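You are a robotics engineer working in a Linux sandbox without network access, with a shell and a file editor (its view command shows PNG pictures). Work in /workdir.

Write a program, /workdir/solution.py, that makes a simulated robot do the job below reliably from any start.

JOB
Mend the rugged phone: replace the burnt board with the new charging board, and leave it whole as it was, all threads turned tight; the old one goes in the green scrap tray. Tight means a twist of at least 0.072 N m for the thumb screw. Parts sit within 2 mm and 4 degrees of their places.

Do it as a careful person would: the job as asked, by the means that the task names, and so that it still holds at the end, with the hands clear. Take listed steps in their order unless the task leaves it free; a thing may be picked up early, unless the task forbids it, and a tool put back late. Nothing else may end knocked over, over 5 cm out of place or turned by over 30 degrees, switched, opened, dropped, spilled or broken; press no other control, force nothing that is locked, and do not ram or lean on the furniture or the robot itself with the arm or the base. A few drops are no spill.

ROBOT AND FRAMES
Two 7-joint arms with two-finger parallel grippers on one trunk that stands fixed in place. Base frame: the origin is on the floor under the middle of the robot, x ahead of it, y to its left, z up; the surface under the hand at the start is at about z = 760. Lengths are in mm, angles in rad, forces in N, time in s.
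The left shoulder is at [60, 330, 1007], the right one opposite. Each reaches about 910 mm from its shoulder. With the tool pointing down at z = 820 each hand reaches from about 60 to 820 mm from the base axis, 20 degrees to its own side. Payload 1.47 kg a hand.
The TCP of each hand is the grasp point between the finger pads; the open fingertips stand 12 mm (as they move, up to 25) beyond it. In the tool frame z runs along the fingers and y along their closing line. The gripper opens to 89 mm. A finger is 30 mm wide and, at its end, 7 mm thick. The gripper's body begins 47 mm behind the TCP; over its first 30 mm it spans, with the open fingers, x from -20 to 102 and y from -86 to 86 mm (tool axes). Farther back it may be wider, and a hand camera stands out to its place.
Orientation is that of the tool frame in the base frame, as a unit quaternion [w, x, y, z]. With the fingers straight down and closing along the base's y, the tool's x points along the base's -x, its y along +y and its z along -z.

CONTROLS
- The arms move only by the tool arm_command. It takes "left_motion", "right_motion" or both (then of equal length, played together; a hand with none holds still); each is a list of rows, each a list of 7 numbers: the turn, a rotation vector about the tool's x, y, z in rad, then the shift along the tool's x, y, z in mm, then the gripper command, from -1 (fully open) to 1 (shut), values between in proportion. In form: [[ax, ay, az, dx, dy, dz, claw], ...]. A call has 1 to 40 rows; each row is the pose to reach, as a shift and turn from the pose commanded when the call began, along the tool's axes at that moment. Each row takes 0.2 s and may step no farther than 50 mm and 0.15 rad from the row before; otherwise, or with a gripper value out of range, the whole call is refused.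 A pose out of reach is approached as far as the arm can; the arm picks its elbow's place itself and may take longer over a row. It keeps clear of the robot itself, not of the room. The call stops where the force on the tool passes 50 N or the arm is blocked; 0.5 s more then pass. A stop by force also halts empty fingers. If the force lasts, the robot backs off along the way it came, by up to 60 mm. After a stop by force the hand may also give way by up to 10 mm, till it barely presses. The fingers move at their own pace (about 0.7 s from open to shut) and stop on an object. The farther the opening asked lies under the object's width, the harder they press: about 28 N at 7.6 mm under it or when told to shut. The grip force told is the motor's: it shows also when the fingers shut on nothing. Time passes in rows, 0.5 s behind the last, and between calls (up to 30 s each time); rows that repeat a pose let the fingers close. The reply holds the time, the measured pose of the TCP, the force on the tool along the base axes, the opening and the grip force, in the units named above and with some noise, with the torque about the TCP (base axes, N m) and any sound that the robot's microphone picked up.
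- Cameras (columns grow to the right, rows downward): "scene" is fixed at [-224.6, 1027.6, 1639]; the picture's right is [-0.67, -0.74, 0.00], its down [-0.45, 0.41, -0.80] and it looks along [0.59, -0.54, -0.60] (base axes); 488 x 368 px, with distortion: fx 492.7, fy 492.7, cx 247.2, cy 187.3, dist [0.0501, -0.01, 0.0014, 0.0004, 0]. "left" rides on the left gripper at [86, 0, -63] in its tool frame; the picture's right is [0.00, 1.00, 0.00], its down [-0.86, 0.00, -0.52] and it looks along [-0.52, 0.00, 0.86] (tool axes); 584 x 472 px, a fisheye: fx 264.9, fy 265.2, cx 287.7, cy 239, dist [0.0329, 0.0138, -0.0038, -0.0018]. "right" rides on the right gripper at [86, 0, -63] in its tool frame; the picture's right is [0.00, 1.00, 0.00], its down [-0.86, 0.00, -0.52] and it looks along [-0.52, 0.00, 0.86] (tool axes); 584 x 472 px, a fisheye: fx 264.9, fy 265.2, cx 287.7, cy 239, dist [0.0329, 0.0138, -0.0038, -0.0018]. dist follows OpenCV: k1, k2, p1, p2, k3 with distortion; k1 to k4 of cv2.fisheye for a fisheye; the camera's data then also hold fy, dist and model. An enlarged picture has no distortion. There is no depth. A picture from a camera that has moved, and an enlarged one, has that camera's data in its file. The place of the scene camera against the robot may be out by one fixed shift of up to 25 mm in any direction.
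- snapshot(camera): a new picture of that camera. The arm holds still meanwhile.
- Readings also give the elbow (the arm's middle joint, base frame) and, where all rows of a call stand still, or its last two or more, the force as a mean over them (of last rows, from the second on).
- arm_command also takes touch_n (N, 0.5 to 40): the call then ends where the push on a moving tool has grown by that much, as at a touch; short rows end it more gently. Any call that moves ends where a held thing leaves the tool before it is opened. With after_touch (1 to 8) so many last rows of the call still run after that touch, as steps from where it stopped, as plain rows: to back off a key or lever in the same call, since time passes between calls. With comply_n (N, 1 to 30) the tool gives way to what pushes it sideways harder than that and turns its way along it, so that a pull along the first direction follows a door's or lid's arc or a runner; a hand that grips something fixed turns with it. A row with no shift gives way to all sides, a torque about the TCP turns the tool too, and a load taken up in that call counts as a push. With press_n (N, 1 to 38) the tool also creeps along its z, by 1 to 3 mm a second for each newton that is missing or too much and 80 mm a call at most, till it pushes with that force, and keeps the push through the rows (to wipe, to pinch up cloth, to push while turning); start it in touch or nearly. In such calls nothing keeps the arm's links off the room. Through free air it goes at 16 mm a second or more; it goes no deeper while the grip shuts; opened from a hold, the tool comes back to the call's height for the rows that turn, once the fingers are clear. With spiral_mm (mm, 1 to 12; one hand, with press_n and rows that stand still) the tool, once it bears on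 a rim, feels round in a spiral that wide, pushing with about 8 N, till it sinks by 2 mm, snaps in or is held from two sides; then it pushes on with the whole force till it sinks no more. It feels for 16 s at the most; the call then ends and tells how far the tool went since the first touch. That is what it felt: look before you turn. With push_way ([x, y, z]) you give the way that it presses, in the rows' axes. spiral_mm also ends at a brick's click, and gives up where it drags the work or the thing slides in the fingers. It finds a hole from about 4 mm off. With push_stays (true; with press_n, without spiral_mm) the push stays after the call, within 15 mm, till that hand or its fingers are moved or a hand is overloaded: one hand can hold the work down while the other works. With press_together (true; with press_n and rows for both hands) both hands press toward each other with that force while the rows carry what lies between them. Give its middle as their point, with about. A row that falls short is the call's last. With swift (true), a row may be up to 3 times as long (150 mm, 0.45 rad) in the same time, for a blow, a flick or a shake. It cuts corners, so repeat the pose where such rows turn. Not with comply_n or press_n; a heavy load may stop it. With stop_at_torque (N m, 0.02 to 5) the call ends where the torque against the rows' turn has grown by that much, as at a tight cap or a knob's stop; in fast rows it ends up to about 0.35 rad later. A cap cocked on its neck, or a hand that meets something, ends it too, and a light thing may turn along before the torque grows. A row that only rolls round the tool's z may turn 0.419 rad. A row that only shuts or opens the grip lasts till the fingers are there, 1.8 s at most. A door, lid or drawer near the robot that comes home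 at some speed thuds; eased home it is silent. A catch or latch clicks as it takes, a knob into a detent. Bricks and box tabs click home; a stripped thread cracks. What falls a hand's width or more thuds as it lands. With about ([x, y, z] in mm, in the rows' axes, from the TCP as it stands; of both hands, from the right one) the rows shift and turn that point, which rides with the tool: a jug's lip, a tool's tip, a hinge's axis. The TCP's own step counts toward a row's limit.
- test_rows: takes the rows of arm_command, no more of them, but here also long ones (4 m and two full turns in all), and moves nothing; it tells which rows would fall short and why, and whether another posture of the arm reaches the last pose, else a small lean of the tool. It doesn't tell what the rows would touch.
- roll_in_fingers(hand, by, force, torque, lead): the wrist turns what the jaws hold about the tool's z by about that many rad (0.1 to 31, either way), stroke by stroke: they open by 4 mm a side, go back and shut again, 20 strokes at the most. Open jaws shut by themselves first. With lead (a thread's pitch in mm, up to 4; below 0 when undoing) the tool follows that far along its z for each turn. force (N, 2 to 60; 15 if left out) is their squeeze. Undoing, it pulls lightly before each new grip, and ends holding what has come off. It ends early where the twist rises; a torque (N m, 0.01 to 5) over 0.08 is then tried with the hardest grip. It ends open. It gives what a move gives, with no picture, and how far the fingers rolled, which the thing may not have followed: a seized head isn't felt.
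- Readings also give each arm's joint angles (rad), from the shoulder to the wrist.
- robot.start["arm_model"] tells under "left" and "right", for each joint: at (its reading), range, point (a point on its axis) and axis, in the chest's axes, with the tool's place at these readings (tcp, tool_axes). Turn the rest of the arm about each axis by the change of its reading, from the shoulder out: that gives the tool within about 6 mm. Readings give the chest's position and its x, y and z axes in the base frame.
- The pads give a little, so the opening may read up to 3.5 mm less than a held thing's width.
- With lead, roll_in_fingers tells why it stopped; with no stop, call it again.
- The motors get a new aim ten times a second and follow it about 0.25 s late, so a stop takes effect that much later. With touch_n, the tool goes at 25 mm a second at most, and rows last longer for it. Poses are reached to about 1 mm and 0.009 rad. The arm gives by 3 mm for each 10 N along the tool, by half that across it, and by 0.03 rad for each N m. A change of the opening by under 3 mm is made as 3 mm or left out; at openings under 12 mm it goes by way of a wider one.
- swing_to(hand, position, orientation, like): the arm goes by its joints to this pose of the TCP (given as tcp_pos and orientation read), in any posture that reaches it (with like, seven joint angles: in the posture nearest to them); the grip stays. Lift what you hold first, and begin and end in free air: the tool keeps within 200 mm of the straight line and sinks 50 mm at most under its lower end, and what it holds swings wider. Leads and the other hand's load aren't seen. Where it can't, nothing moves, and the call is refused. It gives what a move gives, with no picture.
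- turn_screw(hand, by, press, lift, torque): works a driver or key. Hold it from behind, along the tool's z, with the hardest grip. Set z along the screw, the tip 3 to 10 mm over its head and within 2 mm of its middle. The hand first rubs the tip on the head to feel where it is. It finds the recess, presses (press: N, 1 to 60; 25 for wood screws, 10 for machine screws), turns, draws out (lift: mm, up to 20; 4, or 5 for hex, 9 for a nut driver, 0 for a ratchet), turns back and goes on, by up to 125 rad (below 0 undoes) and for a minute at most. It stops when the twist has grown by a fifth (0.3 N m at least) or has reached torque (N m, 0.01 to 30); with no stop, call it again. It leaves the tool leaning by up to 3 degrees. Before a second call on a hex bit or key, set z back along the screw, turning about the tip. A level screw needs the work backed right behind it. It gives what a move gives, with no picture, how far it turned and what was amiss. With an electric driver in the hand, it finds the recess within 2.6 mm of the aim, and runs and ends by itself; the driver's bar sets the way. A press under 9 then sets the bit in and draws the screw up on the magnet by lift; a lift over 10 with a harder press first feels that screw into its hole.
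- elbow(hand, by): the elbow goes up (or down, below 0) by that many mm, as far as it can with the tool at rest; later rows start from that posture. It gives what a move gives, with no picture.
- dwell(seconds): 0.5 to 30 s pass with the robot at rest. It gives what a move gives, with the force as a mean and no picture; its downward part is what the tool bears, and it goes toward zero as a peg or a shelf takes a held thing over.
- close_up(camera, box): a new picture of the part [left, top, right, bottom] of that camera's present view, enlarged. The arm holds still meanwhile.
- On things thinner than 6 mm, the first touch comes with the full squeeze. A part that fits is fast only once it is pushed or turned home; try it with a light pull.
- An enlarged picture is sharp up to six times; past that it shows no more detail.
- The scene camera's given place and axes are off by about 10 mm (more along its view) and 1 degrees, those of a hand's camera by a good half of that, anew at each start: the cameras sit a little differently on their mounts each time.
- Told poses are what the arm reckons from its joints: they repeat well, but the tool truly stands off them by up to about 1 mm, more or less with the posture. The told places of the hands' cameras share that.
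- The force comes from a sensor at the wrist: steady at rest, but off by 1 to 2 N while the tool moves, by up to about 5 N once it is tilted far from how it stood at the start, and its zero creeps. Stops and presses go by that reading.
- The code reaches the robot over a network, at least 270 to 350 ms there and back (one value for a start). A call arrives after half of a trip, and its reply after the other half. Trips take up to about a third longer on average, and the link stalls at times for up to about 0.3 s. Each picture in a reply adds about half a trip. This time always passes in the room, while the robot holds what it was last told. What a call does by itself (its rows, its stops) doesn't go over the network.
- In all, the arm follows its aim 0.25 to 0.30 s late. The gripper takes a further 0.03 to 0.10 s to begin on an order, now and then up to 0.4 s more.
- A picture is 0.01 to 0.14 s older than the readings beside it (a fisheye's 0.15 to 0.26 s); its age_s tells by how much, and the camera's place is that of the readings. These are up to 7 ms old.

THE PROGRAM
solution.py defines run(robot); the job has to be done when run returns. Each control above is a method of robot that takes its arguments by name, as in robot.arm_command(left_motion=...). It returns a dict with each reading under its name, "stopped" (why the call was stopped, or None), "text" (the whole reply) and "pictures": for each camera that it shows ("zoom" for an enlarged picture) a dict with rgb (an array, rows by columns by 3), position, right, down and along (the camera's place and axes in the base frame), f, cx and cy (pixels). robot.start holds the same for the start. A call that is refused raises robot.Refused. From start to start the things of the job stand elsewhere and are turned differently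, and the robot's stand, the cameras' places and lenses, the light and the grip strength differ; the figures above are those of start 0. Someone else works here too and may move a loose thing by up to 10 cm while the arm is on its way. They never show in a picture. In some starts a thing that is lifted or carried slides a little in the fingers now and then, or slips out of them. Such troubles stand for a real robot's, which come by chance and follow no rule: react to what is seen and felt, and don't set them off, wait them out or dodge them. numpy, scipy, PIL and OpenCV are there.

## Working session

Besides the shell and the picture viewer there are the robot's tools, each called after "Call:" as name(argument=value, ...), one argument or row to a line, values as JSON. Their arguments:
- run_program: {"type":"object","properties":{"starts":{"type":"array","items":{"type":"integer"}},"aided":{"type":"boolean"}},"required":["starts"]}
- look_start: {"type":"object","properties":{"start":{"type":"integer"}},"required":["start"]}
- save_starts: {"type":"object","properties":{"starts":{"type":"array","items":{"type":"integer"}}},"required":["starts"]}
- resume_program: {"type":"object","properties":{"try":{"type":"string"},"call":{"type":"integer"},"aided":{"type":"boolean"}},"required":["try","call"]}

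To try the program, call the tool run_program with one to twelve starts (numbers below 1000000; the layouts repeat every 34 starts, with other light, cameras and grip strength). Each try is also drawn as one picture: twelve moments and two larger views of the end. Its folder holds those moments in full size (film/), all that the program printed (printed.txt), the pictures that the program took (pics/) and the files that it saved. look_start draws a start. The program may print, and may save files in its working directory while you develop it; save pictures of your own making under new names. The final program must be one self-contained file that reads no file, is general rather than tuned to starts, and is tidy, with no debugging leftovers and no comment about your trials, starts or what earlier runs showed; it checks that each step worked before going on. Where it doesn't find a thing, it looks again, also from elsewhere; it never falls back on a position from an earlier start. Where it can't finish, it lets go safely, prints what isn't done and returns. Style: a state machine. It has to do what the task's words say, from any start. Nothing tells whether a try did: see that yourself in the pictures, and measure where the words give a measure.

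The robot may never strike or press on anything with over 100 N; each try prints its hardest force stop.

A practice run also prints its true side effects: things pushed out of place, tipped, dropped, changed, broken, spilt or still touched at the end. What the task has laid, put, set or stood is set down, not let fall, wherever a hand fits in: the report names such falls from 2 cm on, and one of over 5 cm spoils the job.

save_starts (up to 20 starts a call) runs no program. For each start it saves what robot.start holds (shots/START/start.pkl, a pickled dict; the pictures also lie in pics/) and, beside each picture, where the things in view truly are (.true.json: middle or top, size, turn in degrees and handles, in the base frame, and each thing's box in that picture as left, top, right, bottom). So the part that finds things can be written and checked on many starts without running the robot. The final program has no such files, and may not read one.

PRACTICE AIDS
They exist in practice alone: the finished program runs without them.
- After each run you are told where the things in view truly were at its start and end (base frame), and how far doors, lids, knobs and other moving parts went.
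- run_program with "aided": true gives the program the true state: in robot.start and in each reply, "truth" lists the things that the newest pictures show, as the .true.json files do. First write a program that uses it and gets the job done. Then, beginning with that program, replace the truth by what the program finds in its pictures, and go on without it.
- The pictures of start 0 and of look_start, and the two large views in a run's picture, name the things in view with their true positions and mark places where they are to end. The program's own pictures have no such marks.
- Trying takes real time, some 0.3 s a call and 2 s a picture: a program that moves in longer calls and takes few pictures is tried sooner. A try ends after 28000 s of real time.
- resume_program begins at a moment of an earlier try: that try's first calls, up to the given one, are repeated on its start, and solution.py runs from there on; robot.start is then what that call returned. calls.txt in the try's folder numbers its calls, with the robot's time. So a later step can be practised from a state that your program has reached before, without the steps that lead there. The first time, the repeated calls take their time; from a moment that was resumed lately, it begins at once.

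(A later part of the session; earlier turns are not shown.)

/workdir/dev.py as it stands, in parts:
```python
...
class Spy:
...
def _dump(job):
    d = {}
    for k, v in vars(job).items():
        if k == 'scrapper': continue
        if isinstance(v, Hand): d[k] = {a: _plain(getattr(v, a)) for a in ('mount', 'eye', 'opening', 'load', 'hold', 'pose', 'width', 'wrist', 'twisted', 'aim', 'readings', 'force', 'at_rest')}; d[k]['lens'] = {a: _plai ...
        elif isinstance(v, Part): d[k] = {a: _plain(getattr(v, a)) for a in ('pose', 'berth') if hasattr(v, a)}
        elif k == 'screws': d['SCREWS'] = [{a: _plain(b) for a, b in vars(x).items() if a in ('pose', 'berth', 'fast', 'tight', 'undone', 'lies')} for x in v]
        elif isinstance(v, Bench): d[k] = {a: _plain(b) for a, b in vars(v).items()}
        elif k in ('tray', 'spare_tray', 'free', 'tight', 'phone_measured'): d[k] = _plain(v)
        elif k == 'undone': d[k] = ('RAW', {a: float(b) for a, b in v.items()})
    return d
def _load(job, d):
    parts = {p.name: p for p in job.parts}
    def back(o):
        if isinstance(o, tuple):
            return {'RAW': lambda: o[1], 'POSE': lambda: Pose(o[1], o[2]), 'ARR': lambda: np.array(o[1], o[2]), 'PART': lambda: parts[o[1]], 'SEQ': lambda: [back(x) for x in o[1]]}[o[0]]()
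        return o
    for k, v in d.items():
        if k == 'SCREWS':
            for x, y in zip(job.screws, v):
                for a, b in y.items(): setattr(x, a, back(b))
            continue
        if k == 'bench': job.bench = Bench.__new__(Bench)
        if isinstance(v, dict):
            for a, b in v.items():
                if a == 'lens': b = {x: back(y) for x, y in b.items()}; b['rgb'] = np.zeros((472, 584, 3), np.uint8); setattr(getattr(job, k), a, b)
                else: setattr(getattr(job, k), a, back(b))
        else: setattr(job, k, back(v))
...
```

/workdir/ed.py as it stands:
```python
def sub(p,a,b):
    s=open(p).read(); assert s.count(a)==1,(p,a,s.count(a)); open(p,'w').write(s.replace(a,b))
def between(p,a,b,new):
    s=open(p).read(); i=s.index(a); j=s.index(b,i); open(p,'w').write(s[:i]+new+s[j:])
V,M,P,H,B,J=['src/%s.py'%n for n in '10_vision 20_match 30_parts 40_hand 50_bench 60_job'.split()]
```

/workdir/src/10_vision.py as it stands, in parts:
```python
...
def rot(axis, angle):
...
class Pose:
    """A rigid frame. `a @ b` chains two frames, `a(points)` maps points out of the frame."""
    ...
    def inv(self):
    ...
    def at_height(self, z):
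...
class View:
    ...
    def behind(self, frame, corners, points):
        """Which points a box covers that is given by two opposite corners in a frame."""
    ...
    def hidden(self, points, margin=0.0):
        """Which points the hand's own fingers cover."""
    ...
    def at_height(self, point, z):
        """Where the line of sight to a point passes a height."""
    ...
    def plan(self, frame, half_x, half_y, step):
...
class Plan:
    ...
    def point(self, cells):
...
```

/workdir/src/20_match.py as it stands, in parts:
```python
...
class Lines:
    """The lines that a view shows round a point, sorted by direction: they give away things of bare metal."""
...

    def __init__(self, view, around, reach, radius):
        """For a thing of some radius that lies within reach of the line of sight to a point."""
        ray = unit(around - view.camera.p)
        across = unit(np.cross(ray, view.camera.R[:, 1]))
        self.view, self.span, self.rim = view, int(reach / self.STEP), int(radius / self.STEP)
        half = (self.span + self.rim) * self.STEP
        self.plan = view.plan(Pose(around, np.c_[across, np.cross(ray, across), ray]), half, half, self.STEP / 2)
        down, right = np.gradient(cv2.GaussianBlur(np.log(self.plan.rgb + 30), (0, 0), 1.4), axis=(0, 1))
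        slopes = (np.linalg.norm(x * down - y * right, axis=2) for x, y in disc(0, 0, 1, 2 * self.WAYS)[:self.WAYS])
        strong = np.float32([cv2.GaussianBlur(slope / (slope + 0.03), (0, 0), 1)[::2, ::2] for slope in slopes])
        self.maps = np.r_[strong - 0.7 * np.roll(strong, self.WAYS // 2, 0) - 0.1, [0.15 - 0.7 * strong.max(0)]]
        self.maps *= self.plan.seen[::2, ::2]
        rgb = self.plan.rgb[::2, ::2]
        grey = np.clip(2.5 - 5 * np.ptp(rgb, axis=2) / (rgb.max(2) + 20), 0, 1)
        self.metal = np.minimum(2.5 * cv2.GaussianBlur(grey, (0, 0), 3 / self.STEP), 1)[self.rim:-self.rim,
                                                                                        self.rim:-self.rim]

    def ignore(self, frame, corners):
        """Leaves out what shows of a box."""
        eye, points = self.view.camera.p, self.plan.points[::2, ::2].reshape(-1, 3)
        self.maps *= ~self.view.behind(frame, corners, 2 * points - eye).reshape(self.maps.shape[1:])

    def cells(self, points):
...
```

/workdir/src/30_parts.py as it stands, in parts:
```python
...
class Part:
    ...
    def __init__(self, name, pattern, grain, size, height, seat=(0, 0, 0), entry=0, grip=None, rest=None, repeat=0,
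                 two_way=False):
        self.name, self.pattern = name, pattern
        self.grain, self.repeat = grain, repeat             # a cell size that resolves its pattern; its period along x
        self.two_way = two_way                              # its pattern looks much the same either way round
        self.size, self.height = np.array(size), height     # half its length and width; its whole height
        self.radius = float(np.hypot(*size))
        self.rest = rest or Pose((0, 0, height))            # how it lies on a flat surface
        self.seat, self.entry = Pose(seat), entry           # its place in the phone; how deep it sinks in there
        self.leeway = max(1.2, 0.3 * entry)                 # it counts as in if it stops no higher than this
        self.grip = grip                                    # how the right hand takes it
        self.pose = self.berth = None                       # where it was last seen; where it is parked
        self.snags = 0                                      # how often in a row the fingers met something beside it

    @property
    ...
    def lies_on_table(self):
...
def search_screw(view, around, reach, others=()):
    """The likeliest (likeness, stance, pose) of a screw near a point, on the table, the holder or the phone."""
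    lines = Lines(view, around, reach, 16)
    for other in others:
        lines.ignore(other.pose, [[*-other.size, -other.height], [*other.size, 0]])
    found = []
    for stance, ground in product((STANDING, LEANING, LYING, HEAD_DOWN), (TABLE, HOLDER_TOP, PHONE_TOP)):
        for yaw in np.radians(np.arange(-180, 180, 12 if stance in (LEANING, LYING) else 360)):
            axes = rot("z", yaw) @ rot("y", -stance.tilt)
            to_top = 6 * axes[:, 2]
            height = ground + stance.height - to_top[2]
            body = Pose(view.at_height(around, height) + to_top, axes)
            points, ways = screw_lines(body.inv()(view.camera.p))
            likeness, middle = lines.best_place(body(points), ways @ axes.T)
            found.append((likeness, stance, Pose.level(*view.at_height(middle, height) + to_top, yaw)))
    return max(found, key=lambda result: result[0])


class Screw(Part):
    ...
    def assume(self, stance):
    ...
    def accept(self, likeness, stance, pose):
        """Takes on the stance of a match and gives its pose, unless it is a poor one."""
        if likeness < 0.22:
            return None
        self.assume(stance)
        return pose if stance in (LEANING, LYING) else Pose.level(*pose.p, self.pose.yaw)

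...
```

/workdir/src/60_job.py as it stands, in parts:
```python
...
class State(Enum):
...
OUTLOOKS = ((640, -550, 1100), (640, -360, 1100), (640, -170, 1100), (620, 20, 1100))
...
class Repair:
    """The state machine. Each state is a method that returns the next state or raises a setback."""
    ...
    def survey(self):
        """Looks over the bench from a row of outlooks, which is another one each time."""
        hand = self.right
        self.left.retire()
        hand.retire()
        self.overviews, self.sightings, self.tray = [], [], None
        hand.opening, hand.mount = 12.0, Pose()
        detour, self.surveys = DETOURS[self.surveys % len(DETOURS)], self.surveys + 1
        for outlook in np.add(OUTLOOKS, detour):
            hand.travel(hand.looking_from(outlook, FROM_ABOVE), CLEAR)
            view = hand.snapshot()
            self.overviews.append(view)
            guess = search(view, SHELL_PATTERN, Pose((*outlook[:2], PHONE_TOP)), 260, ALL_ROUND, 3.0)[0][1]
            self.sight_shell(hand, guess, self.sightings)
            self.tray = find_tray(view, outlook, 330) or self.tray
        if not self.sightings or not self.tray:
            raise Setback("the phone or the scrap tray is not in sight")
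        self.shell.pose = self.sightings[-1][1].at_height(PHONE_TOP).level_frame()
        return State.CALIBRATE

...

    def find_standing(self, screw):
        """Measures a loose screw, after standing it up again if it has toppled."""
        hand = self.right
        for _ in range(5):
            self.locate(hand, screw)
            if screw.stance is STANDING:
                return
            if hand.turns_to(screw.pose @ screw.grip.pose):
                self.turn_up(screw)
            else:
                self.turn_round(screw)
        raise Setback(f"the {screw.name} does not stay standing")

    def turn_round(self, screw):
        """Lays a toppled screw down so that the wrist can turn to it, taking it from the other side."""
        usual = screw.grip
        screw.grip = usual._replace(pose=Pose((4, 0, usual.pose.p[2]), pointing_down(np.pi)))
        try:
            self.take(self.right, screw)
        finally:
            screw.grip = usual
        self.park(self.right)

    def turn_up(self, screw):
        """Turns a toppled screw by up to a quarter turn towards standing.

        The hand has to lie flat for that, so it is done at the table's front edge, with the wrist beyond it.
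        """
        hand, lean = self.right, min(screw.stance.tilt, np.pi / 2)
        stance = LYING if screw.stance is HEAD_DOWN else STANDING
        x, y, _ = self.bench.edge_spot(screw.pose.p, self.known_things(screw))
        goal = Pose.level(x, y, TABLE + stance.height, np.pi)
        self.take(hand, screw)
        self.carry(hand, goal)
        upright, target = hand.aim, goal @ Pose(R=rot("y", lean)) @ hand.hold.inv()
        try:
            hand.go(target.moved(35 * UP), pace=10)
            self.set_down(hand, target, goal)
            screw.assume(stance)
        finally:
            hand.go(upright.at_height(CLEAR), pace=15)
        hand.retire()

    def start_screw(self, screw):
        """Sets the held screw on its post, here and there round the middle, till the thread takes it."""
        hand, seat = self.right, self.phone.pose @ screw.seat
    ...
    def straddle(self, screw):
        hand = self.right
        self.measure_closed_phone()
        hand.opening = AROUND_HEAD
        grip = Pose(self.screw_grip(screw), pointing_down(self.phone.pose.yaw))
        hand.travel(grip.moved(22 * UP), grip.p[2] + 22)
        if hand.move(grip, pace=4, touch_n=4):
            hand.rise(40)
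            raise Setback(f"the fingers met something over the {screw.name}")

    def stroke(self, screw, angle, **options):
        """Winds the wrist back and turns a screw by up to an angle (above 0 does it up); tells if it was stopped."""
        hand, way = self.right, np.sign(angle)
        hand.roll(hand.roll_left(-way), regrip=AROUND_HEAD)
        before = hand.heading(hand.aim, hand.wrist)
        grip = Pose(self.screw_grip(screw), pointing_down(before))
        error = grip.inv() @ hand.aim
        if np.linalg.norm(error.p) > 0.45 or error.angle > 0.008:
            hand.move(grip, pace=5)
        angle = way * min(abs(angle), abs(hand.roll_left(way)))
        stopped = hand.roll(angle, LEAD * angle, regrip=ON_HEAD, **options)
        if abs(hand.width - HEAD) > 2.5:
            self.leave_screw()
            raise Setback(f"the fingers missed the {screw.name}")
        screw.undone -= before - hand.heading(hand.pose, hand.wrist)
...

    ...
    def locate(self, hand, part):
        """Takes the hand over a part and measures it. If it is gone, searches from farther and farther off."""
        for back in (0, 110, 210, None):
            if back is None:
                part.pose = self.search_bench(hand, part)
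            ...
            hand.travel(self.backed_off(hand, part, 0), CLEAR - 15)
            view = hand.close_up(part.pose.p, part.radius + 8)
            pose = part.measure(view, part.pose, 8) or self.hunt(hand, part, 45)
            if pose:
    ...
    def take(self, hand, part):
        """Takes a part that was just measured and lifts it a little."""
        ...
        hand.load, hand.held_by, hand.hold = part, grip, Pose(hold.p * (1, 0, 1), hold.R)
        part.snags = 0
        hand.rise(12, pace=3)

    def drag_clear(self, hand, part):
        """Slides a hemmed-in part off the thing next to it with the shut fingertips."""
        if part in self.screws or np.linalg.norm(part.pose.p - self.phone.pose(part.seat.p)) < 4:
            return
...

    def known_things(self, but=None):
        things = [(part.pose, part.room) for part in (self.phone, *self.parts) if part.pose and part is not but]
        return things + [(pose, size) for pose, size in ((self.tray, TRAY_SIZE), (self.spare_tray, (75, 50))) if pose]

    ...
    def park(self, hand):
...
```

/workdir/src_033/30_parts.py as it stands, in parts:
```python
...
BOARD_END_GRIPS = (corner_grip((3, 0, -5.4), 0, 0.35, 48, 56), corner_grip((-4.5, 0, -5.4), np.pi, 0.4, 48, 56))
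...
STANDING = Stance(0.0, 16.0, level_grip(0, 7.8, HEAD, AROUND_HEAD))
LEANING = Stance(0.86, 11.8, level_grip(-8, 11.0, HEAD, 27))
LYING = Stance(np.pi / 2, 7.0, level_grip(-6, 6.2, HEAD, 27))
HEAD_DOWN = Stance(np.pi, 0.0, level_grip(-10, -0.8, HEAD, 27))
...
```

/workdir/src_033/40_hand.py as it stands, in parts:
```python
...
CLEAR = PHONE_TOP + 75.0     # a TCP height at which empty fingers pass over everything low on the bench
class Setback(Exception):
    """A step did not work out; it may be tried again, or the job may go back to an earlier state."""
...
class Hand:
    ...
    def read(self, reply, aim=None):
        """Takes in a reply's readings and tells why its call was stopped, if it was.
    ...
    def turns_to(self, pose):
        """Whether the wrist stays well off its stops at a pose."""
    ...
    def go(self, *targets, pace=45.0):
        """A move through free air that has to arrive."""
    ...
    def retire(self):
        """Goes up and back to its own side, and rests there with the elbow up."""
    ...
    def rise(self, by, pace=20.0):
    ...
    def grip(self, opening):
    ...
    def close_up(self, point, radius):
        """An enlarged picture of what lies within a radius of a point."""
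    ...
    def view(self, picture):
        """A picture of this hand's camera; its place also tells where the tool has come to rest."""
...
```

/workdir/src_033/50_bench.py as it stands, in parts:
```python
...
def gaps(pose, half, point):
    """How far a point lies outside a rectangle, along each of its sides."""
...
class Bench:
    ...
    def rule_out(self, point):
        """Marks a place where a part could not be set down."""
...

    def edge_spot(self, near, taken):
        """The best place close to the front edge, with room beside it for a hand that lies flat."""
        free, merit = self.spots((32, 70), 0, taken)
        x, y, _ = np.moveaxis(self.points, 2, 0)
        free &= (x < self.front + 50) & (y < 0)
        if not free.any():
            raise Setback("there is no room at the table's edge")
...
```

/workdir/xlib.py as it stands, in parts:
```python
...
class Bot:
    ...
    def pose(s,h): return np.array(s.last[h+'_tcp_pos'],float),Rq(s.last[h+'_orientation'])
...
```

View /workdir/v/a.png

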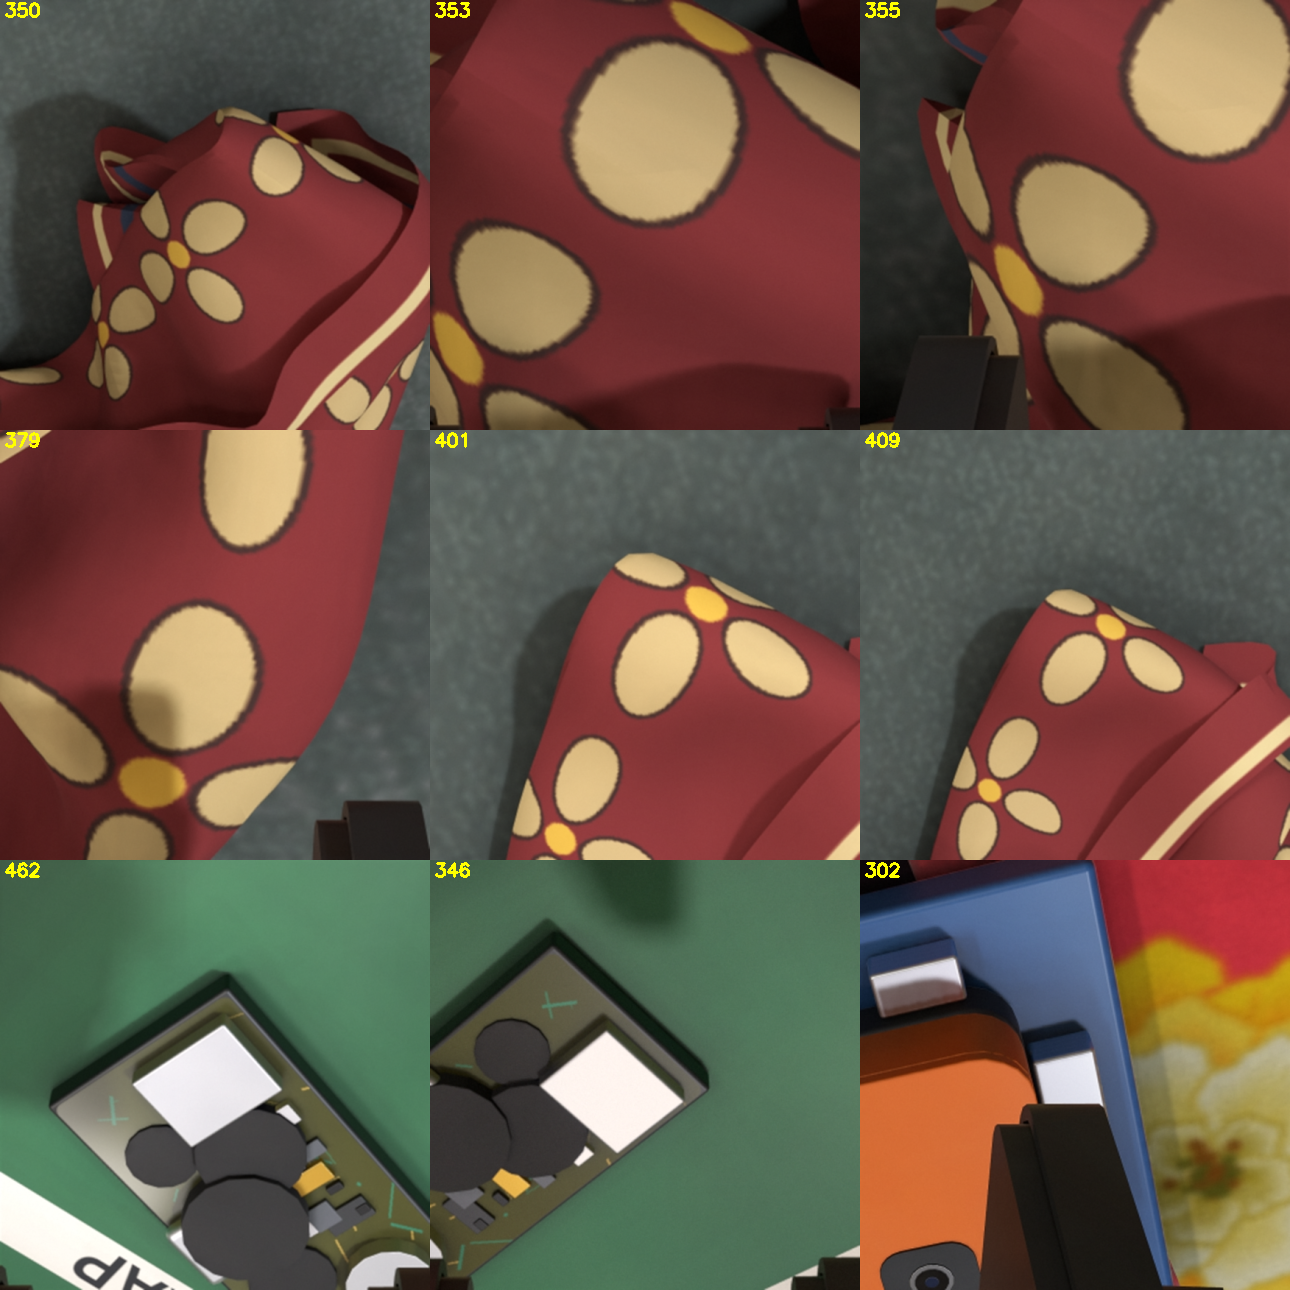

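```bash
cd /workdir; python3 - <<'E'
from ed import *
sub(M,'''        self.maps *= self.plan.seen[::2, ::2]
        rgb = self.plan.rgb[::2, ::2]
        grey = np.clip(2.5 - 5 * np.ptp(rgb, axis=2) / (rgb.max(2) + 20), 0, 1)
        self.metal = np.minimum(2.5 * cv2.GaussianBlur(grey, (0, 0), 3 / self.STEP), 1)[self.rim:-self.rim,
                                                                                        self.rim:-self.rim]

    def ignore(self, frame, corners):
        """Leaves out what shows of a box."""
        eye, points = self.view.camera.p, self.plan.points[::2, ::2].reshape(-1, 3)
        self.maps *= ~self.view.behind(frame, corners, 2 * points - eye).reshape(self.maps.shape[1:])
''','''        far = 2 * self.plan.points[::2, ::2].reshape(-1, 3) - view.camera.p
        covered = np.any([view.hidden(far, 1), *(view.behind(*box, far) for box in boxes)], axis=0)
        self.maps *= self.plan.seen[::2, ::2] & ~covered.reshape(strong.shape[1:])
        rgb, inner = self.plan.rgb[::2, ::2], slice(self.rim, -self.rim)
        grey = np.clip(3.9 - 12.5 * np.ptp(rgb, axis=2) / (rgb.max(2) + 20), 0, 1)
        self.metal = np.minimum(3 * cv2.GaussianBlur(grey, (0, 0), 3 / self.STEP), 1)[inner, inner]
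''')
sub(M,'''around, reach, radius):
        """For a thing of some radius that lies within reach of the line of sight to a point."""''','''around, reach, radius, boxes):
        """For a thing of some radius within reach of the line of sight to a point; `boxes` are left out."""''')
sub(P,'''    lines = Lines(view, around, reach, 16)
    for other in others:
        lines.ignore(other.pose, [[*-other.size, -other.height], [*other.size, 0]])
''','''    boxes = [(other.pose, [[*-other.size, -other.height], [*other.size, 0]]) for other in others]
    lines = Lines(view, around, reach, 16, boxes)
''')
E
export OMP_NUM_THREADS=1; python3 t58.py; python3 t59.py 2>&1 | sort | awk '$7>0.2 || NF<7 || ($1!~/114|122|126/)' | cut -c1-100
```

```text
21 032_start109 162 true 1.6 got 1.6 0.29 [ 0.87 -4.8   0.  ] -3.00
87 033_start120 191 true 1.6 got 1.6 0.25 [0.33 0.21 0.  ] 0.00
7 032_start107 140 true 1.6 got 1.6 0.25 [-1.3  -0.38  0.  ] 0.05
26 032_start112 68 true 0.0 got 0.0 0.25 [-0.78  0.03  0.  ] -1.57
33 032_start112 140 true 1.6 got 1.6 0.23 [-5.88  5.02  0.  ] -3.02
53 033_start111 99 true 0.9 got 0.9 0.24 [0.25 0.03 0.58] 0.21
80 033_start120 114 true 0.9 got 0.9 0.23 [0.07 1.24 0.58] 0.01
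83 033_start120 141 true 0.9 got 1.6 0.24 [-0.65 -2.91  1.  ] -0.12
[0.23 0.27 0.34] 0.499470849831899
029_start114 417 disc 0.18 got 0.9 0.21 [ 3.56  1.69 -4.2 ]
029_start114 450 disc 0.50 got 0.9 0.22 [ 2.17  1.31 -4.2 ]
029_start114 462 disc 0.49 got 0.9 0.23 [ 2.42  1.12 -4.2 ]
029_start114 474 disc 0.50 got 0.9 0.23 [ 2.39  0.7  -4.2 ]
029_start114 486 disc 0.49 got 0.9 0.23 [ 2.05  0.9  -4.2 ]
029_start114 498 disc 0.49 got 0.9 0.23 [ 2.12  0.97 -4.2 ]
029_start114 510 disc 0.48 got 0.0 0.23 [ 1.25 -0.24  0.  ]
029_start114 522 disc 0.47 got 0.9 0.22 [ 2.11  1.35 -4.2 ]
029_start114 534 disc 0.48 got 0.0 0.22 [ 1.27 -0.29  0.  ]
030_start122 330 disc 0.38 got 0.0 0.39 [-24.09   4.27  35.  ]
030_start122 334 disc 0.52 got 0.9 0.21 [ 1.66 -0.5  -4.2 ]
030_start122 346 disc 0.51 got 0.9 0.22 [ 2.78 -0.5  -4.2 ]
030_start122 370 disc 0.52 got 0.9 0.22 [ 2.77 -0.49 -4.2 ]
030_start122 382 disc 0.52 got 0.9 0.21 [ 1.79 -1.33 -4.2 ]
030_start122 394 disc 0.51 got 0.9 0.21 [ 1.87 -0.75 -4.2 ]
030_start122 406 disc 0.51 got 0.9 0.21 [ 2.8  -0.55 -4.2 ]
030_start122 418 disc 0.52 got 0.9 0.21 [ 1.96 -0.74 -4.2 ]
030_start122 430 disc 0.51 got 0.9 0.21 [ 1.84 -0.8  -4.2 ]
030_start126 297 disc 0.31 got 3.1 0.36 [  4.24  -2.85 -16.  ]
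030_start126 397 disc 0.50 got 0.9 0.21 [ 0.84 -0.19 -4.2 ]
030_start126 409 disc 0.49 got 0.9 0.21 [ 0.92 -0.02 -4.2 ]
195 [0.17 0.34 0.37]
```

```bash
cd /workdir; python3 - <<'E'
from ed import *
sub(P,"        if likeness < 0.22:\n","        if likeness < 0.2:\n")
sub(P,'''        self.snags = 0                                      # how often in a row the fingers met something beside it
''','''        self.snags = self.misses = 0                        # how often the fingers met something beside it; or nothing
''')
between(J,"    def find_standing(self, screw):","    def turn_round(",'''    def find_standing(self, screw):
        """Measures a loose screw from its gripping side, after standing it on the table again if it has toppled."""
        hand = self.right
        for _ in range(14):
            before = screw.pose
            self.locate(hand, screw)
            if screw.stance in (STANDING, HEAD_DOWN):
                screw.pose = self.faced_clear(screw)
            change = before.inv() @ screw.pose
            if np.linalg.norm(change.p) > 6 or change.angle > 0.3:
                continue
            if screw.stance is STANDING and screw.lies_on_table():
                return
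            if screw.stance is STANDING:
                self.take(hand, screw)
                self.park(hand)
            elif hand.turns_to(screw.pose @ screw.grip.pose):
                self.turn_up(screw)
            else:
                self.turn_round(screw)
        raise Setback(f"the {screw.name} does not stay standing")

    def faced_clear(self, screw):
        """An upright screw's pose, turned no more than the wrist and the things beside the fingers ask for."""
        def clearance(pose):
            grasp = pose @ screw.grip.pose
            rim = grasp([(x, y, 0) for x in (-15, 15) for y in (-25, 0, 25)])
            gap = min(gaps(*known, point).max() for known in self.known_things(screw, 0) for point in rim)
            return min(gap, 3) if self.right.turns_to(grasp) else -np.inf

        turns = sorted(np.radians(np.arange(-180, 180, 22.5)), key=abs)
        return max((screw.pose @ Pose(R=rot("z", turn)) for turn in turns), key=clearance)

''')
sub(J,'''        x, y, _ = self.bench.edge_spot(screw.pose.p, self.known_things(screw))
''','''        x, y, _ = self.bench.edge_spot(screw.pose.p, hand.shoulder, self.known_things(screw))
''')
sub(J,'''            screw.assume(stance)
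        finally:
            hand.go(upright.at_height(CLEAR), pace=15)
''','''            screw.assume(stance)
        except Setback:
            self.bench.rule_out(goal.p)
            raise
        finally:
            hand.go(upright.at_height(CLEAR), pace=15)
''')
sub(B,'''    def edge_spot(self, near, taken):
        """The best place close to the front edge, with room beside it for a hand that lies flat."""
''','''    def edge_spot(self, near, shoulder, taken):
        """The best place close to the front edge for a hand that lies flat, its wrist not too near the shoulder."""
''')
sub(B,"        free &= (x < self.front + 50) & (y < 0)\n","        free &= (x < self.front + 50) & (y < 0) & (np.hypot(x - 270 - shoulder[0], y - shoulder[1]) > 195)\n")
sub(J,'''    def known_things(self, but=None):
        things = [(part.pose, part.room) for part in (self.phone, *self.parts) if part.pose and part is not but]
''','''    def known_things(self, but=None, with_room=True):
        things = [(part.pose, part.room if with_room else part.size)
                  for part in (self.phone, *self.parts) if part.pose and part is not but]
''')
sub(J,"self.known_things(screw, 0)","self.known_things(screw, False)")
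sub(J,"        for back in (0, 110, 210, None):\n","        for back in (0, 110, 210, None)[min(part.misses // 2, 2):]:\n")
sub(J,"hand.close_up(part.pose.p, part.radius + 8)","hand.close_up(part.pose.p, max(part.radius, 18) + 8)")
sub(J,'''        self.left.retire()
        for x, y, z in sorted(OUTLOOKS''','''        self.left.retire()
        part.misses = 0
        for x, y, z in sorted(OUTLOOKS''')
sub(J,'''            hand.rise(40)
            raise Setback(f"the fingers missed the {part.name}")''','''            hand.rise(40)
            part.misses += 1
            raise Setback(f"the fingers missed the {part.name}")''')
sub(J,"        part.snags = 0\n","        part.snags = part.misses = 0\n")
sub(J,"        if part in self.screws or np.linalg.norm(","        if np.linalg.norm(")
s=open('dev.py').read()
s=s.replace("'undone', 'lies')} for x in v]","'undone')} | {'tilt': x.stance.tilt} for x in v]")
s=s.replace("                for a, b in y.items(): setattr(x, a, back(b))\n","                for a, b in y.items(): setattr(x, a, back(b))\n                x.assume(min((STANDING, LEANING, LYING, HEAD_DOWN), key=lambda s: abs(s.tilt - y.get('tilt', 0))))\n")
open('dev.py','w').write(s)
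E
ls runs/030_start122/state* runs/030_start126/state* | tail -40 | xargs -n1 basename | tr '\n' ' '; python3 build.py dev from=runs/030_start126/state_275_SCREWS_IN.pkl first=SCREWS_IN; cat build.py
```

```text
state_118_SHELL_OFF.pkl state_133_BATTERY_OUT.pkl state_148_SPEAKER_OUT.pkl state_163_SCRAP_BOARD.pkl state_186_BOARD_IN.pkl state_213_SPEAKER_IN.pkl state_235_BATTERY_IN.pkl state_257_SHELL_ON.pkl state_275_SCREWS_IN.pkl state_308_SCREWS_IN.pkl state_340_SCREWS_IN.pkl state_352_SCREWS_IN.pkl state_364_SCREWS_IN.pkl state_376_SCREWS_IN.pkl state_388_SCREWS_IN.pkl state_400_SCREWS_IN.pkl state_412_SCREWS_IN.pkl state_424_SCREWS_IN.pkl state_000_SURVEY.pkl state_020_CALIBRATE.pkl state_031_FETCH_BOARD.pkl state_049_SCREWS_OUT.pkl state_118_SHELL_OFF.pkl state_133_BATTERY_OUT.pkl state_148_SPEAKER_OUT.pkl state_163_SCRAP_BOARD.pkl state_186_BOARD_IN.pkl state_212_SPEAKER_IN.pkl state_234_BATTERY_IN.pkl state_257_SHELL_ON.pkl state_275_SCREWS_IN.pkl state_287_SCREWS_IN.pkl state_331_SCREWS_IN.pkl state_343_SCREWS_IN.pkl state_355_SCREWS_IN.pkl state_367_SCREWS_IN.pkl state_379_SCREWS_IN.pkl state_391_SCREWS_IN.pkl state_403_SCREWS_IN.pkl state_415_SCREWS_IN.pkl 1945 lines
"""build.py final | build.py dev [stop=STATE] [from=runs/X/state_N_STATE.pkl] [x=file]"""
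import sys,glob,re,zlib,base64
a=dict(x.split('=') for x in sys.argv[2:])
src=''
for f in sorted(glob.glob('/workdir/src/*.py')): src+=('\n\n' if src else '')+open(f).read().strip('\n')+'\n'
if sys.argv[1]=='dev':
    saved,n0,first='',0,None
    if 'from' in a:
        saved=base64.b64encode(zlib.compress(open(a['from'],'rb').read())).decode()
        m=re.search(r'state_(\d+)_(\w+)\.pkl',a['from']); n0=int(m[1]); first=a.get('first',m[2])
    src+=open('/workdir/dev.py').read()+f'\nSAVED={saved!r}\nN0={n0}\nFIRST={first!r}\nSTOP={a.get("stop")!r}\n'
    if 'x' in a: src+=open(a['x']).read()
compile(src,'solution.py','exec')
open('/workdir/solution.py','w').write(src); print(len(src.splitlines()),'lines')
```

Call:
resume_program(
  try="030_start126",
  call=275,
  aided=true,
)

```text
start 126: the program ran to its end; ended at 895 s after 136 calls; force stops 0; side effects: none; picture: runs/034_start126/film.png
truly, at the start (base frame, mm): phone holder middle [628.0, -93.0, 769.0], turned -97.0 degrees; rugged phone middle [628.0, -93.0, 783.0], turned -97.0 degrees; charging board middle [782.0, 223.0, 774.0], turned -95.0 degrees; back shell middle [628.0, -93.0, 794.0], turned -97.0 degrees; thumb screw middle [638.0, -17.0, 797.0], turned -97.0 degrees; thumb screw middle [619.0, -170.0, 797.0], turned -97.0 degrees; green scrap tray top [555.0, 115.0, 764.0], turned -105.0 degrees; scrap tray middle [555.0, 115.0, 772.0], turned -105.0 degrees; red cloth middle [659.0, -418.0, 786.0], its own corners [[668.0, -339.0, 762.0], [680.0, -423.0, 775.0], [609.0, -487.0, 760.0], [589.0, -521.0, 812.0]], 22% lying open
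truly, at the end (base frame, mm): phone holder middle [628.0, -94.0, 769.0], turned -97.0 degrees; rugged phone middle [628.0, -94.0, 783.0], turned -97.0 degrees; back shell middle [628.0, -94.0, 794.0], turned -97.0 degrees; thumb screw middle [638.0, -18.0, 797.0], turned -111.0 degrees; thumb screw middle [619.0, -170.0, 797.0], turned 67.0 degrees; burnt board middle [547.0, 113.0, 767.0], turned 180.0 degrees; green scrap tray top [555.0, 115.0, 764.0], turned -105.0 degrees; red cloth middle [659.0, -418.0, 786.0], its own corners [[668.0, -339.0, 762.0], [680.0, -423.0, 775.0], [609.0, -487.0, 760.0], [589.0, -521.0, 812.0]], 22% lying open; rugged phone leaflet middle [701.0, 506.0, 893.0], turned -99.0 degrees
truly, parts that move: temperature dial turns from 0 (shut) to 120 (open) degrees: 0 at the start, 0 to 0 on the way, 0 at the end; wallet flap turns from 178 (shut) to 0 (open) degrees: 0 at the start, 0 to 0 on the way, 0 at the end; warming plate switch turns from -12 (shut) to 12 (open) degrees: -12 at the start, -12 to -12 on the way, -12 at the end
While starting the thumb screws: the fingers missed the upper thumb screw
The phone is mended.
```

```bash
cd /workdir; grep "screw \|disc \|STATE\|SETBACK" runs/034_start126/log.txt | grep -v "TRUE" | cut -c1-110 | head -50; python3 build.py dev from=runs/030_start122/state_275_SCREWS_IN.pkl first=SCREWS_IN
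```

```text
STATE SCREWS_IN after call 275
      screw 0.42 tilt 0.00 [520.42 -13.64 776.  ] yaw -180.00 tilt 0.00
      disc 0.83 [520.42 -13.64 776.  ]
SETBACK Setback the fingers missed the upper thumb screw
STATE SCREWS_IN after call 287
      screw 0.10 tilt 1.57 [510.88  -8.86 767.  ] yaw -96.00 tilt 0.00
      screw 0.29 tilt 3.14 [519.76 -43.94 760.  ] yaw -180.00 tilt 0.00
      screw 0.38 tilt 3.14 [520.05 -43.69 760.  ] yaw -180.00 tilt 0.00
      disc 0.12 [519.42 -43.48 760.  ]
      screw 0.41 tilt 1.57 [ 511.51 -179.6   767.  ] yaw -180.00 tilt 0.00
      disc 0.20 [ 510.16 -179.45  767.  ]
      screw 0.37 tilt 0.00 [ 512.87 -177.89  776.  ] yaw -180.00 tilt 0.00
      disc 0.66 [ 512.57 -177.89  776.  ]
      disc 0.71 [637.96 -18.27 833.31]
      screw 0.40 tilt 0.00 [516.24 -77.7  776.  ] yaw -180.00 tilt 0.00
      disc 0.71 [516.29 -77.56 776.  ]
      disc 0.67 [ 618.45 -171.01  832.5 ]
STATE TIGHTEN after call 367
1945 lines
```

Call:
resume_program(
  try="030_start122",
  call=275,
  aided=true,
)

```text
start 122: the program ran to its end; ended at 940 s after 150 calls; force stops 0; side effects: none; picture: runs/035_start122/film.png
truly, at the start (base frame, mm): phone holder middle [610.0, -150.0, 769.0], turned -119.0 degrees; rugged phone middle [610.0, -150.0, 783.0], turned -119.0 degrees; charging board middle [770.0, 107.0, 774.0], turned -109.0 degrees; back shell middle [610.0, -150.0, 794.0], turned -119.0 degrees; thumb screw middle [648.0, -83.0, 797.0], turned -119.0 degrees; thumb screw middle [573.0, -217.0, 797.0], turned -119.0 degrees; green scrap tray top [596.0, 87.0, 764.0], turned -81.0 degrees; scrap tray middle [596.0, 87.0, 772.0], turned -81.0 degrees; rugged phone leaflet middle [649.0, 397.0, 893.0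], turned -84.0 degrees; spare part tray middle [753.0, 75.0, 767.0], turned -109.0 degrees
truly, at the end (base frame, mm): phone holder middle [611.0, -150.0, 769.0], turned -119.0 degrees; rugged phone middle [611.0, -150.0, 783.0], turned -119.0 degrees; charging board middle [584.0, -198.0, 784.0], turned -119.0 degrees; back shell middle [611.0, -149.0, 794.0], turned -119.0 degrees; thumb screw middle [648.0, -82.0, 797.0], turned 82.0 degrees; thumb screw middle [573.0, -217.0, 797.0], turned 67.0 degrees; burnt board middle [588.0, 84.0, 767.0], turned -160.0 degrees; green scrap tray top [596.0, 87.0, 764.0], turned -81.0 degrees; rugged phone leaflet middle [649.0, 397.0, 893.0], turned -84.0 degrees; red cloth middle [659.0, -518.0, 786.0], its own corners [[667.0, -440.0, 762.0], [680.0, -523.0, 775.0], [609.0, -587.0, 760.0], [588.0, -621.0, 813.0]], 22% lying open
truly, parts that move: charger switch turns from -12 (shut) to 12 (open) degrees: -12 at the start, -12 to -12 on the way, -12 at the end; temperature dial turns from 0 (shut) to 120 (open) degrees: 0 at the start, 0 to 0 on the way, 0 at the end; warming plate switch turns from -12 (shut) to 12 (open) degrees: -12 at the start, -12 to -12 on the way, -12 at the end; battery clip turns from 0 (shut) to 100 (open) degrees: -0 at the start, -0 to -0 on the way, -0 at the end; wallet flap turns from 178 (shut) to 0 (open) degrees: 0 at the start, 0 to 0 on the way, 0 at the end; tweezer leg turns from 0 (shut) to 3 (open) degrees: -0 at the start, -0 to -0 on the way, -0 at the end
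While starting the thumb screws: the fingers missed the lower thumb screw
The phone is mended.
```

```bash
cd /workdir; sed 's/CHAOS_P, CHAOS_MAX, CHAOS_SCREWS = .*/CHAOS_P, CHAOS_MAX, CHAOS_SCREWS = 0.6, 3, True/' xchaos.py > xchaos_s.py; cat >> xchaos_s.py <<'E'
def _fb(self):
    self.spare_tray = self.new_board.pose @ Pose((36, 0, 0)); self.new_board.grip = BOARD_END_GRIPS[0]; self.left.retire(); return State.SCREWS_OUT
Repair.fetch_board = _fb
Repair.shell_off = lambda self: State.SCREWS_IN
E
python3 build.py dev stop=TIGHTEN x=xchaos_s.py
```

```text
1975 lines
```

Call:
run_program(
  starts=[108,111,104,117,121,128],
  aided=true,
)

```text
start 108: the program ran to its end; ended at 429 s after 197 calls; force stops 0; side effects: none; picture: runs/036_start108/film.png
truly, at the start (base frame, mm): phone holder middle [560.0, -133.0, 769.0], turned -94.0 degrees; rugged phone middle [560.0, -133.0, 783.0], turned -94.0 degrees; charging board middle [727.0, 110.0, 774.0], turned -87.0 degrees; back shell middle [560.0, -133.0, 794.0], turned -94.0 degrees; thumb screw middle [565.0, -56.0, 797.0], turned -94.0 degrees; thumb screw middle [555.0, -210.0, 797.0], turned -94.0 degrees; green scrap tray top [557.0, 141.0, 764.0], turned -109.0 degrees; scrap tray middle [557.0, 141.0, 772.0], turned -109.0 degrees; red cloth middle [609.0, -468.0, 786.0], its own corners [[618.0, -389.0, 762.0], [630.0, -473.0, 775.0], [559.0, -537.0, 760.0], [539.0, -571.0, 812.0]], 22% lying open; screw dish middle [715.0, -325.0, 767.0], turned -90.0 degrees; rugged phone leaflet middle [620.0, 478.0, 893.0], turned -99.0 degrees; spare part tray middle [723.0, 75.0, 767.0], turned -87.0 degrees
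truly, at the end (base frame, mm): phone holder middle [560.0, -134.0, 769.0], turned -94.0 degrees; rugged phone middle [561.0, -134.0, 783.0], turned -94.0 degrees; charging board middle [727.0, 110.0, 774.0], turned -87.0 degrees; back shell middle [561.0, -134.0, 794.0], turned -94.0 degrees; thumb screw middle [565.0, -57.0, 800.0], turned -172.0 degrees; thumb screw middle [556.0, -211.0, 800.0], turned 163.0 degrees; green scrap tray top [557.0, 141.0, 764.0], turned -109.0 degrees; rugged phone leaflet middle [620.0, 478.0, 893.0], turned -99.0 degrees; red cloth middle [609.0, -468.0, 786.0], its own corners [[618.0, -389.0, 762.0], [630.0, -473.0, 775.0], [559.0, -537.0, 760.0], [539.0, -571.0, 812.0]], 22% lying open; scrap tray middle [557.0, 141.0, 772.0], turned -109.0 degrees
truly, parts that move: charger switch turns from -12 (shut) to 12 (open) degrees: -12 at the start, -12 to -12 on the way, -12 at the end; warming plate switch turns from -12 (shut) to 12 (open) degrees: -12 at the start, -12 to -12 on the way, -12 at the end; temperature dial turns from 0 (shut) to 120 (open) degrees: 0 at the start, 0 to 0 on the way, 0 at the end; battery clip turns from 0 (shut) to 100 (open) degrees: -0 at the start, -0 to -0 on the way, -0 at the end; wallet flap turns from 178 (shut) to 0 (open) degrees: 0 at the start, 0 to 0 on the way, 0 at the end
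While taking out the thumb screws: the upper thumb screw slipped out of the fingers
While taking out the thumb screws: the upper thumb screw slipped out of the fingers
While taking out the thumb screws: the lower thumb screw slipped out of the fingers
The phone is mended.

start 111: the program ran to its end; ended at 484 s after 216 calls; force stops 0; side effects: none; picture: runs/036_start111/film.png
truly, at the start (base frame, mm): phone holder middle [521.0, -103.0, 769.0], turned -69.0 degrees; rugged phone middle [521.0, -103.0, 783.0], turned -69.0 degrees; charging board middle [731.0, 262.0, 774.0], turned -93.0 degrees; back shell middle [521.0, -103.0, 794.0], turned -69.0 degrees; thumb screw middle [494.0, -31.0, 797.0], turned -69.0 degrees; thumb screw middle [548.0, -175.0, 797.0], turned -69.0 degrees; green scrap tray top [566.0, 217.0, 764.0], turned 86.0 degrees; scrap tray middle [566.0, 217.0, 772.0], turned 86.0 degrees
truly, at the end (base frame, mm): phone holder middle [521.0, -103.0, 769.0], turned -69.0 degrees; rugged phone middle [521.0, -103.0, 783.0], turned -69.0 degrees; charging board middle [731.0, 262.0, 774.0], turned -93.0 degrees; back shell middle [520.0, -103.0, 794.0], turned -69.0 degrees; thumb screw middle [493.0, -31.0, 800.0], turned -37.0 degrees; thumb screw middle [548.0, -175.0, 800.0], turned 149.0 degrees; green scrap tray top [566.0, 217.0, 764.0], turned 86.0 degrees; rugged phone leaflet middle [620.0, 568.0, 893.0], turned -77.0 degrees; red cloth middle [609.0, -368.0, 786.0], its own corners [[618.0, -289.0, 762.0], [630.0, -373.0, 775.0], [559.0, -437.0, 760.0], [539.0, -471.0, 812.0]], 22% lying open; scrap tray middle [566.0, 217.0, 772.0], turned 86.0 degrees
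truly, parts that move: charger switch turns from -12 (shut) to 12 (open) degrees: -12 at the start, -12 to -12 on the way, -12 at the end; battery clip turns from 0 (shut) to 100 (open) degrees: -0 at the start, -0 to -0 on the way, -0 at the end; warming plate switch turns from -12 (shut) to 12 (open) degrees: -12 at the start, -12 to -12 on the way, -12 at the end; temperature dial turns from 0 (shut) to 120 (open) degrees: 0 at the start, 0 to 0 on the way, 0 at the end; wallet flap turns from 178 (shut) to 0 (open) degrees: 0 at the start, 0 to 0 on the way, 0 at the end
While starting the thumb screws: the upper thumb screw slipped out of the fingers
While starting the thumb screws: the upper thumb screw slipped out of the fingers
The phone is mended.

start 104: the program ran to its end; ended at 585 s after 266 calls; force stops 0; side effects: none; picture: runs/036_start104/film.png
truly, at the start (base frame, mm): phone holder middle [623.0, 0.0, 769.0], turned -110.0 degrees; rugged phone middle [623.0, 0.0, 783.0], turned -110.0 degrees; charging board middle [796.0, 286.0, 774.0], turned -103.0 degrees; back shell middle [623.0, 0.0, 794.0], turned -110.0 degrees; thumb screw middle [650.0, 73.0, 797.0], turned -110.0 degrees; thumb screw middle [597.0, -72.0, 797.0], turned -110.0 degrees; green scrap tray top [634.0, 258.0, 764.0], turned -100.0 degrees; scrap tray middle [634.0, 258.0, 772.0], turned -100.0 degrees; red cloth middle [709.0, -368.0, 786.0], its own corners [[718.0, -289.0, 762.0], [730.0, -373.0, 775.0], [659.0, -437.0, 760.0], [639.0, -471.0, 812.0]], 22% lying open
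truly, at the end (base frame, mm): phone holder middle [623.0, 0.0, 769.0], turned -110.0 degrees; rugged phone middle [623.0, 0.0, 783.0], turned -110.0 degrees; charging board middle [796.0, 286.0, 774.0], turned -103.0 degrees; back shell middle [623.0, 0.0, 794.0], turned -110.0 degrees; thumb screw middle [649.0, 72.0, 800.0], turned 87.0 degrees; thumb screw middle [597.0, -73.0, 800.0], turned -8.0 degrees; green scrap tray top [634.0, 258.0, 764.0], turned -100.0 degrees; scrap tray middle [634.0, 258.0, 772.0], turned -100.0 degrees
truly, parts that move: charger switch turns from -12 (shut) to 12 (open) degrees: -12 at the start, -12 to -12 on the way, -12 at the end; battery clip turns from 0 (shut) to 100 (open) degrees: -0 at the start, -0 to -0 on the way, -0 at the end; warming plate switch turns from -12 (shut) to 12 (open) degrees: -12 at the start, -12 to -12 on the way, -12 at the end; temperature dial turns from 0 (shut) to 120 (open) degrees: 0 at the start, 0 to 0 on the way, 0 at the end; wallet flap turns from 178 (shut) to 0 (open) degrees: 0 at the start, 0 to 0 on the way, 0 at the end
While starting the thumb screws: the upper thumb screw slipped out of the fingers
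While starting the thumb screws: the lower thumb screw slipped out of the fingers
While starting the thumb screws: the lower thumb screw slipped out of the fingers
While starting the thumb screws: the fingers met something beside the lower thumb screw
While starting the thumb screws: the fingers met something beside the lower thumb screw
The phone is mended.

start 117: the program ran to its end; ended at 484 s after 215 calls; force stops 0; side effects: none; picture: runs/036_start117/film.png
truly, at the start (base frame, mm): phone holder middle [717.0, -121.0, 769.0], turned -84.0 degrees; rugged phone middle [717.0, -121.0, 783.0], turned -84.0 degrees; charging board middle [879.0, 201.0, 774.0], turned -87.0 degrees; back shell middle [717.0, -121.0, 794.0], turned -84.0 degrees; thumb screw middle [710.0, -45.0, 797.0], turned -84.0 degrees; thumb screw middle [725.0, -198.0, 797.0], turned -84.0 degrees; green scrap tray top [645.0, 151.0, 764.0], turned -77.0 degrees; scrap tray middle [645.0, 151.0, 772.0], turned -77.0 degrees
truly, at the end (base frame, mm): phone holder middle [717.0, -121.0, 769.0], turned -84.0 degrees; rugged phone middle [717.0, -122.0, 783.0], turned -85.0 degrees; charging board middle [879.0, 201.0, 774.0], turned -87.0 degrees; back shell middle [717.0, -122.0, 794.0], turned -85.0 degrees; thumb screw middle [710.0, -45.0, 800.0], turned 169.0 degrees; thumb screw middle [725.0, -198.0, 800.0], turned -49.0 degrees; green scrap tray top [645.0, 151.0, 764.0], turned -77.0 degrees
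truly, parts that move: charger switch turns from -12 (shut) to 12 (open) degrees: -12 at the start, -12 to -12 on the way, -12 at the end; temperature dial turns from 0 (shut) to 120 (open) degrees: 0 at the start, 0 to 0 on the way, 0 at the end; warming plate switch turns from -12 (shut) to 12 (open) degrees: -12 at the start, -12 to -12 on the way, -12 at the end; wallet flap turns from 178 (shut) to 0 (open) degrees: 0 at the start, 0 to 0 on the way, 0 at the end; battery clip turns from 0 (shut) to 100 (open) degrees: -0 at the start, -0 to -0 on the way, -0 at the end
While taking out the thumb screws: the upper thumb screw slipped out of the fingers
While starting the thumb screws: the lower thumb screw slipped out of the fingers
While starting the thumb screws: the lower thumb screw slipped out of the fingers
The phone is mended.

start 121: the program ran to its end; ended at 514 s after 225 calls; force stops 0; side effects: none; picture: runs/036_start121/film.png
truly, at the start (base frame, mm): phone holder middle [588.0, -274.0, 769.0], turned -125.0 degrees; rugged phone middle [588.0, -274.0, 783.0], turned -125.0 degrees; charging board middle [754.0, 124.0, 774.0], turned -79.0 degrees; back shell middle [588.0, -274.0, 794.0], turned -125.0 degrees; thumb screw middle [632.0, -210.0, 797.0], turned -125.0 degrees; thumb screw middle [544.0, -337.0, 797.0], turned -125.0 degrees; green scrap tray top [602.0, 7.0, 764.0], turned 83.0 degrees; scrap tray middle [602.0, 7.0, 772.0], turned 83.0 degrees
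truly, at the end (base frame, mm): phone holder middle [588.0, -274.0, 769.0], turned -125.0 degrees; rugged phone middle [588.0, -274.0, 783.0], turned -125.0 degrees; charging board middle [754.0, 124.0, 774.0], turned -79.0 degrees; back shell middle [588.0, -275.0, 794.0], turned -125.0 degrees; thumb screw middle [632.0, -211.0, 800.0], turned 14.0 degrees; thumb screw middle [544.0, -338.0, 800.0], turned 21.0 degrees; green scrap tray top [602.0, 7.0, 764.0], turned 83.0 degrees; rugged phone leaflet middle [657.0, 432.0, 893.0], turned -97.0 degrees; red cloth middle [659.0, -518.0, 786.0], its own corners [[668.0, -439.0, 762.0], [680.0, -523.0, 775.0], [609.0, -587.0, 760.0], [589.0, -621.0, 812.0]], 22% lying open
truly, parts that move: charger switch turns from -12 (shut) to 12 (open) degrees: -12 at the start, -12 to -12 on the way, -12 at the end; temperature dial turns from 0 (shut) to 120 (open) degrees: 0 at the start, 0 to 0 on the way, 0 at the end; warming plate switch turns from -12 (shut) to 12 (open) degrees: -12 at the start, -12 to -12 on the way, -12 at the end; battery clip turns from 0 (shut) to 100 (open) degrees: -0 at the start, -0 to -0 on the way, -0 at the end; wallet flap turns from 178 (shut) to 0 (open) degrees: 0 at the start, 0 to 0 on the way, 0 at the end
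While taking out the thumb screws: the upper thumb screw slipped out of the fingers
While taking out the thumb screws: the lower thumb screw slipped out of the fingers
While taking out the thumb screws: the lower thumb screw slipped out of the fingers
The phone is mended.

start 128: the program ran to its end; ended at 481 s after 217 calls; force stops 0; side effects: none; picture: runs/036_start128/film.png
truly, at the start (base frame, mm): phone holder middle [647.0, -170.0, 769.0], turned -75.0 degrees; rugged phone middle [647.0, -170.0, 783.0], turned -75.0 degrees; charging board middle [786.0, 200.0, 774.0], turned -88.0 degrees; back shell middle [647.0, -170.0, 794.0], turned -75.0 degrees; thumb screw middle [627.0, -96.0, 797.0], turned -75.0 degrees; thumb screw middle [667.0, -245.0, 797.0], turned -75.0 degrees; green scrap tray top [636.0, 190.0, 764.0], turned -80.0 degrees; scrap tray middle [636.0, 190.0, 772.0], turned -80.0 degrees; spare part tray middle [782.0, 165.0, 767.0], turned -88.0 degrees
truly, at the end (base frame, mm): phone holder middle [647.0, -170.0, 769.0], turned -75.0 degrees; rugged phone middle [647.0, -171.0, 783.0], turned -75.0 degrees; charging board middle [786.0, 200.0, 774.0], turned -88.0 degrees; back shell middle [647.0, -171.0, 794.0], turned -75.0 degrees; thumb screw middle [627.0, -96.0, 800.0], turned -86.0 degrees; thumb screw middle [667.0, -245.0, 800.0], turned 96.0 degrees; green scrap tray top [636.0, 190.0, 764.0], turned -80.0 degrees
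truly, parts that move: charger switch turns from -12 (shut) to 12 (open) degrees: -12 at the start, -12 to -12 on the way, -12 at the end; warming plate switch turns from -12 (shut) to 12 (open) degrees: -12 at the start, -12 to -12 on the way, -12 at the end; temperature dial turns from 0 (shut) to 120 (open) degrees: 0 at the start, 0 to 0 on the way, 0 at the end; battery clip turns from 0 (shut) to 100 (open) degrees: -0 at the start, -0 to -0 on the way, -0 at the end; wallet flap turns from 178 (shut) to 0 (open) degrees: 0 at the start, 0 to 0 on the way, 0 at the end
While taking out the thumb screws: the upper thumb screw slipped out of the fingers
While starting the thumb screws: the upper thumb screw slipped out of the fingers
While starting the thumb screws: the upper thumb screw slipped out of the fingers
The phone is mended.
```

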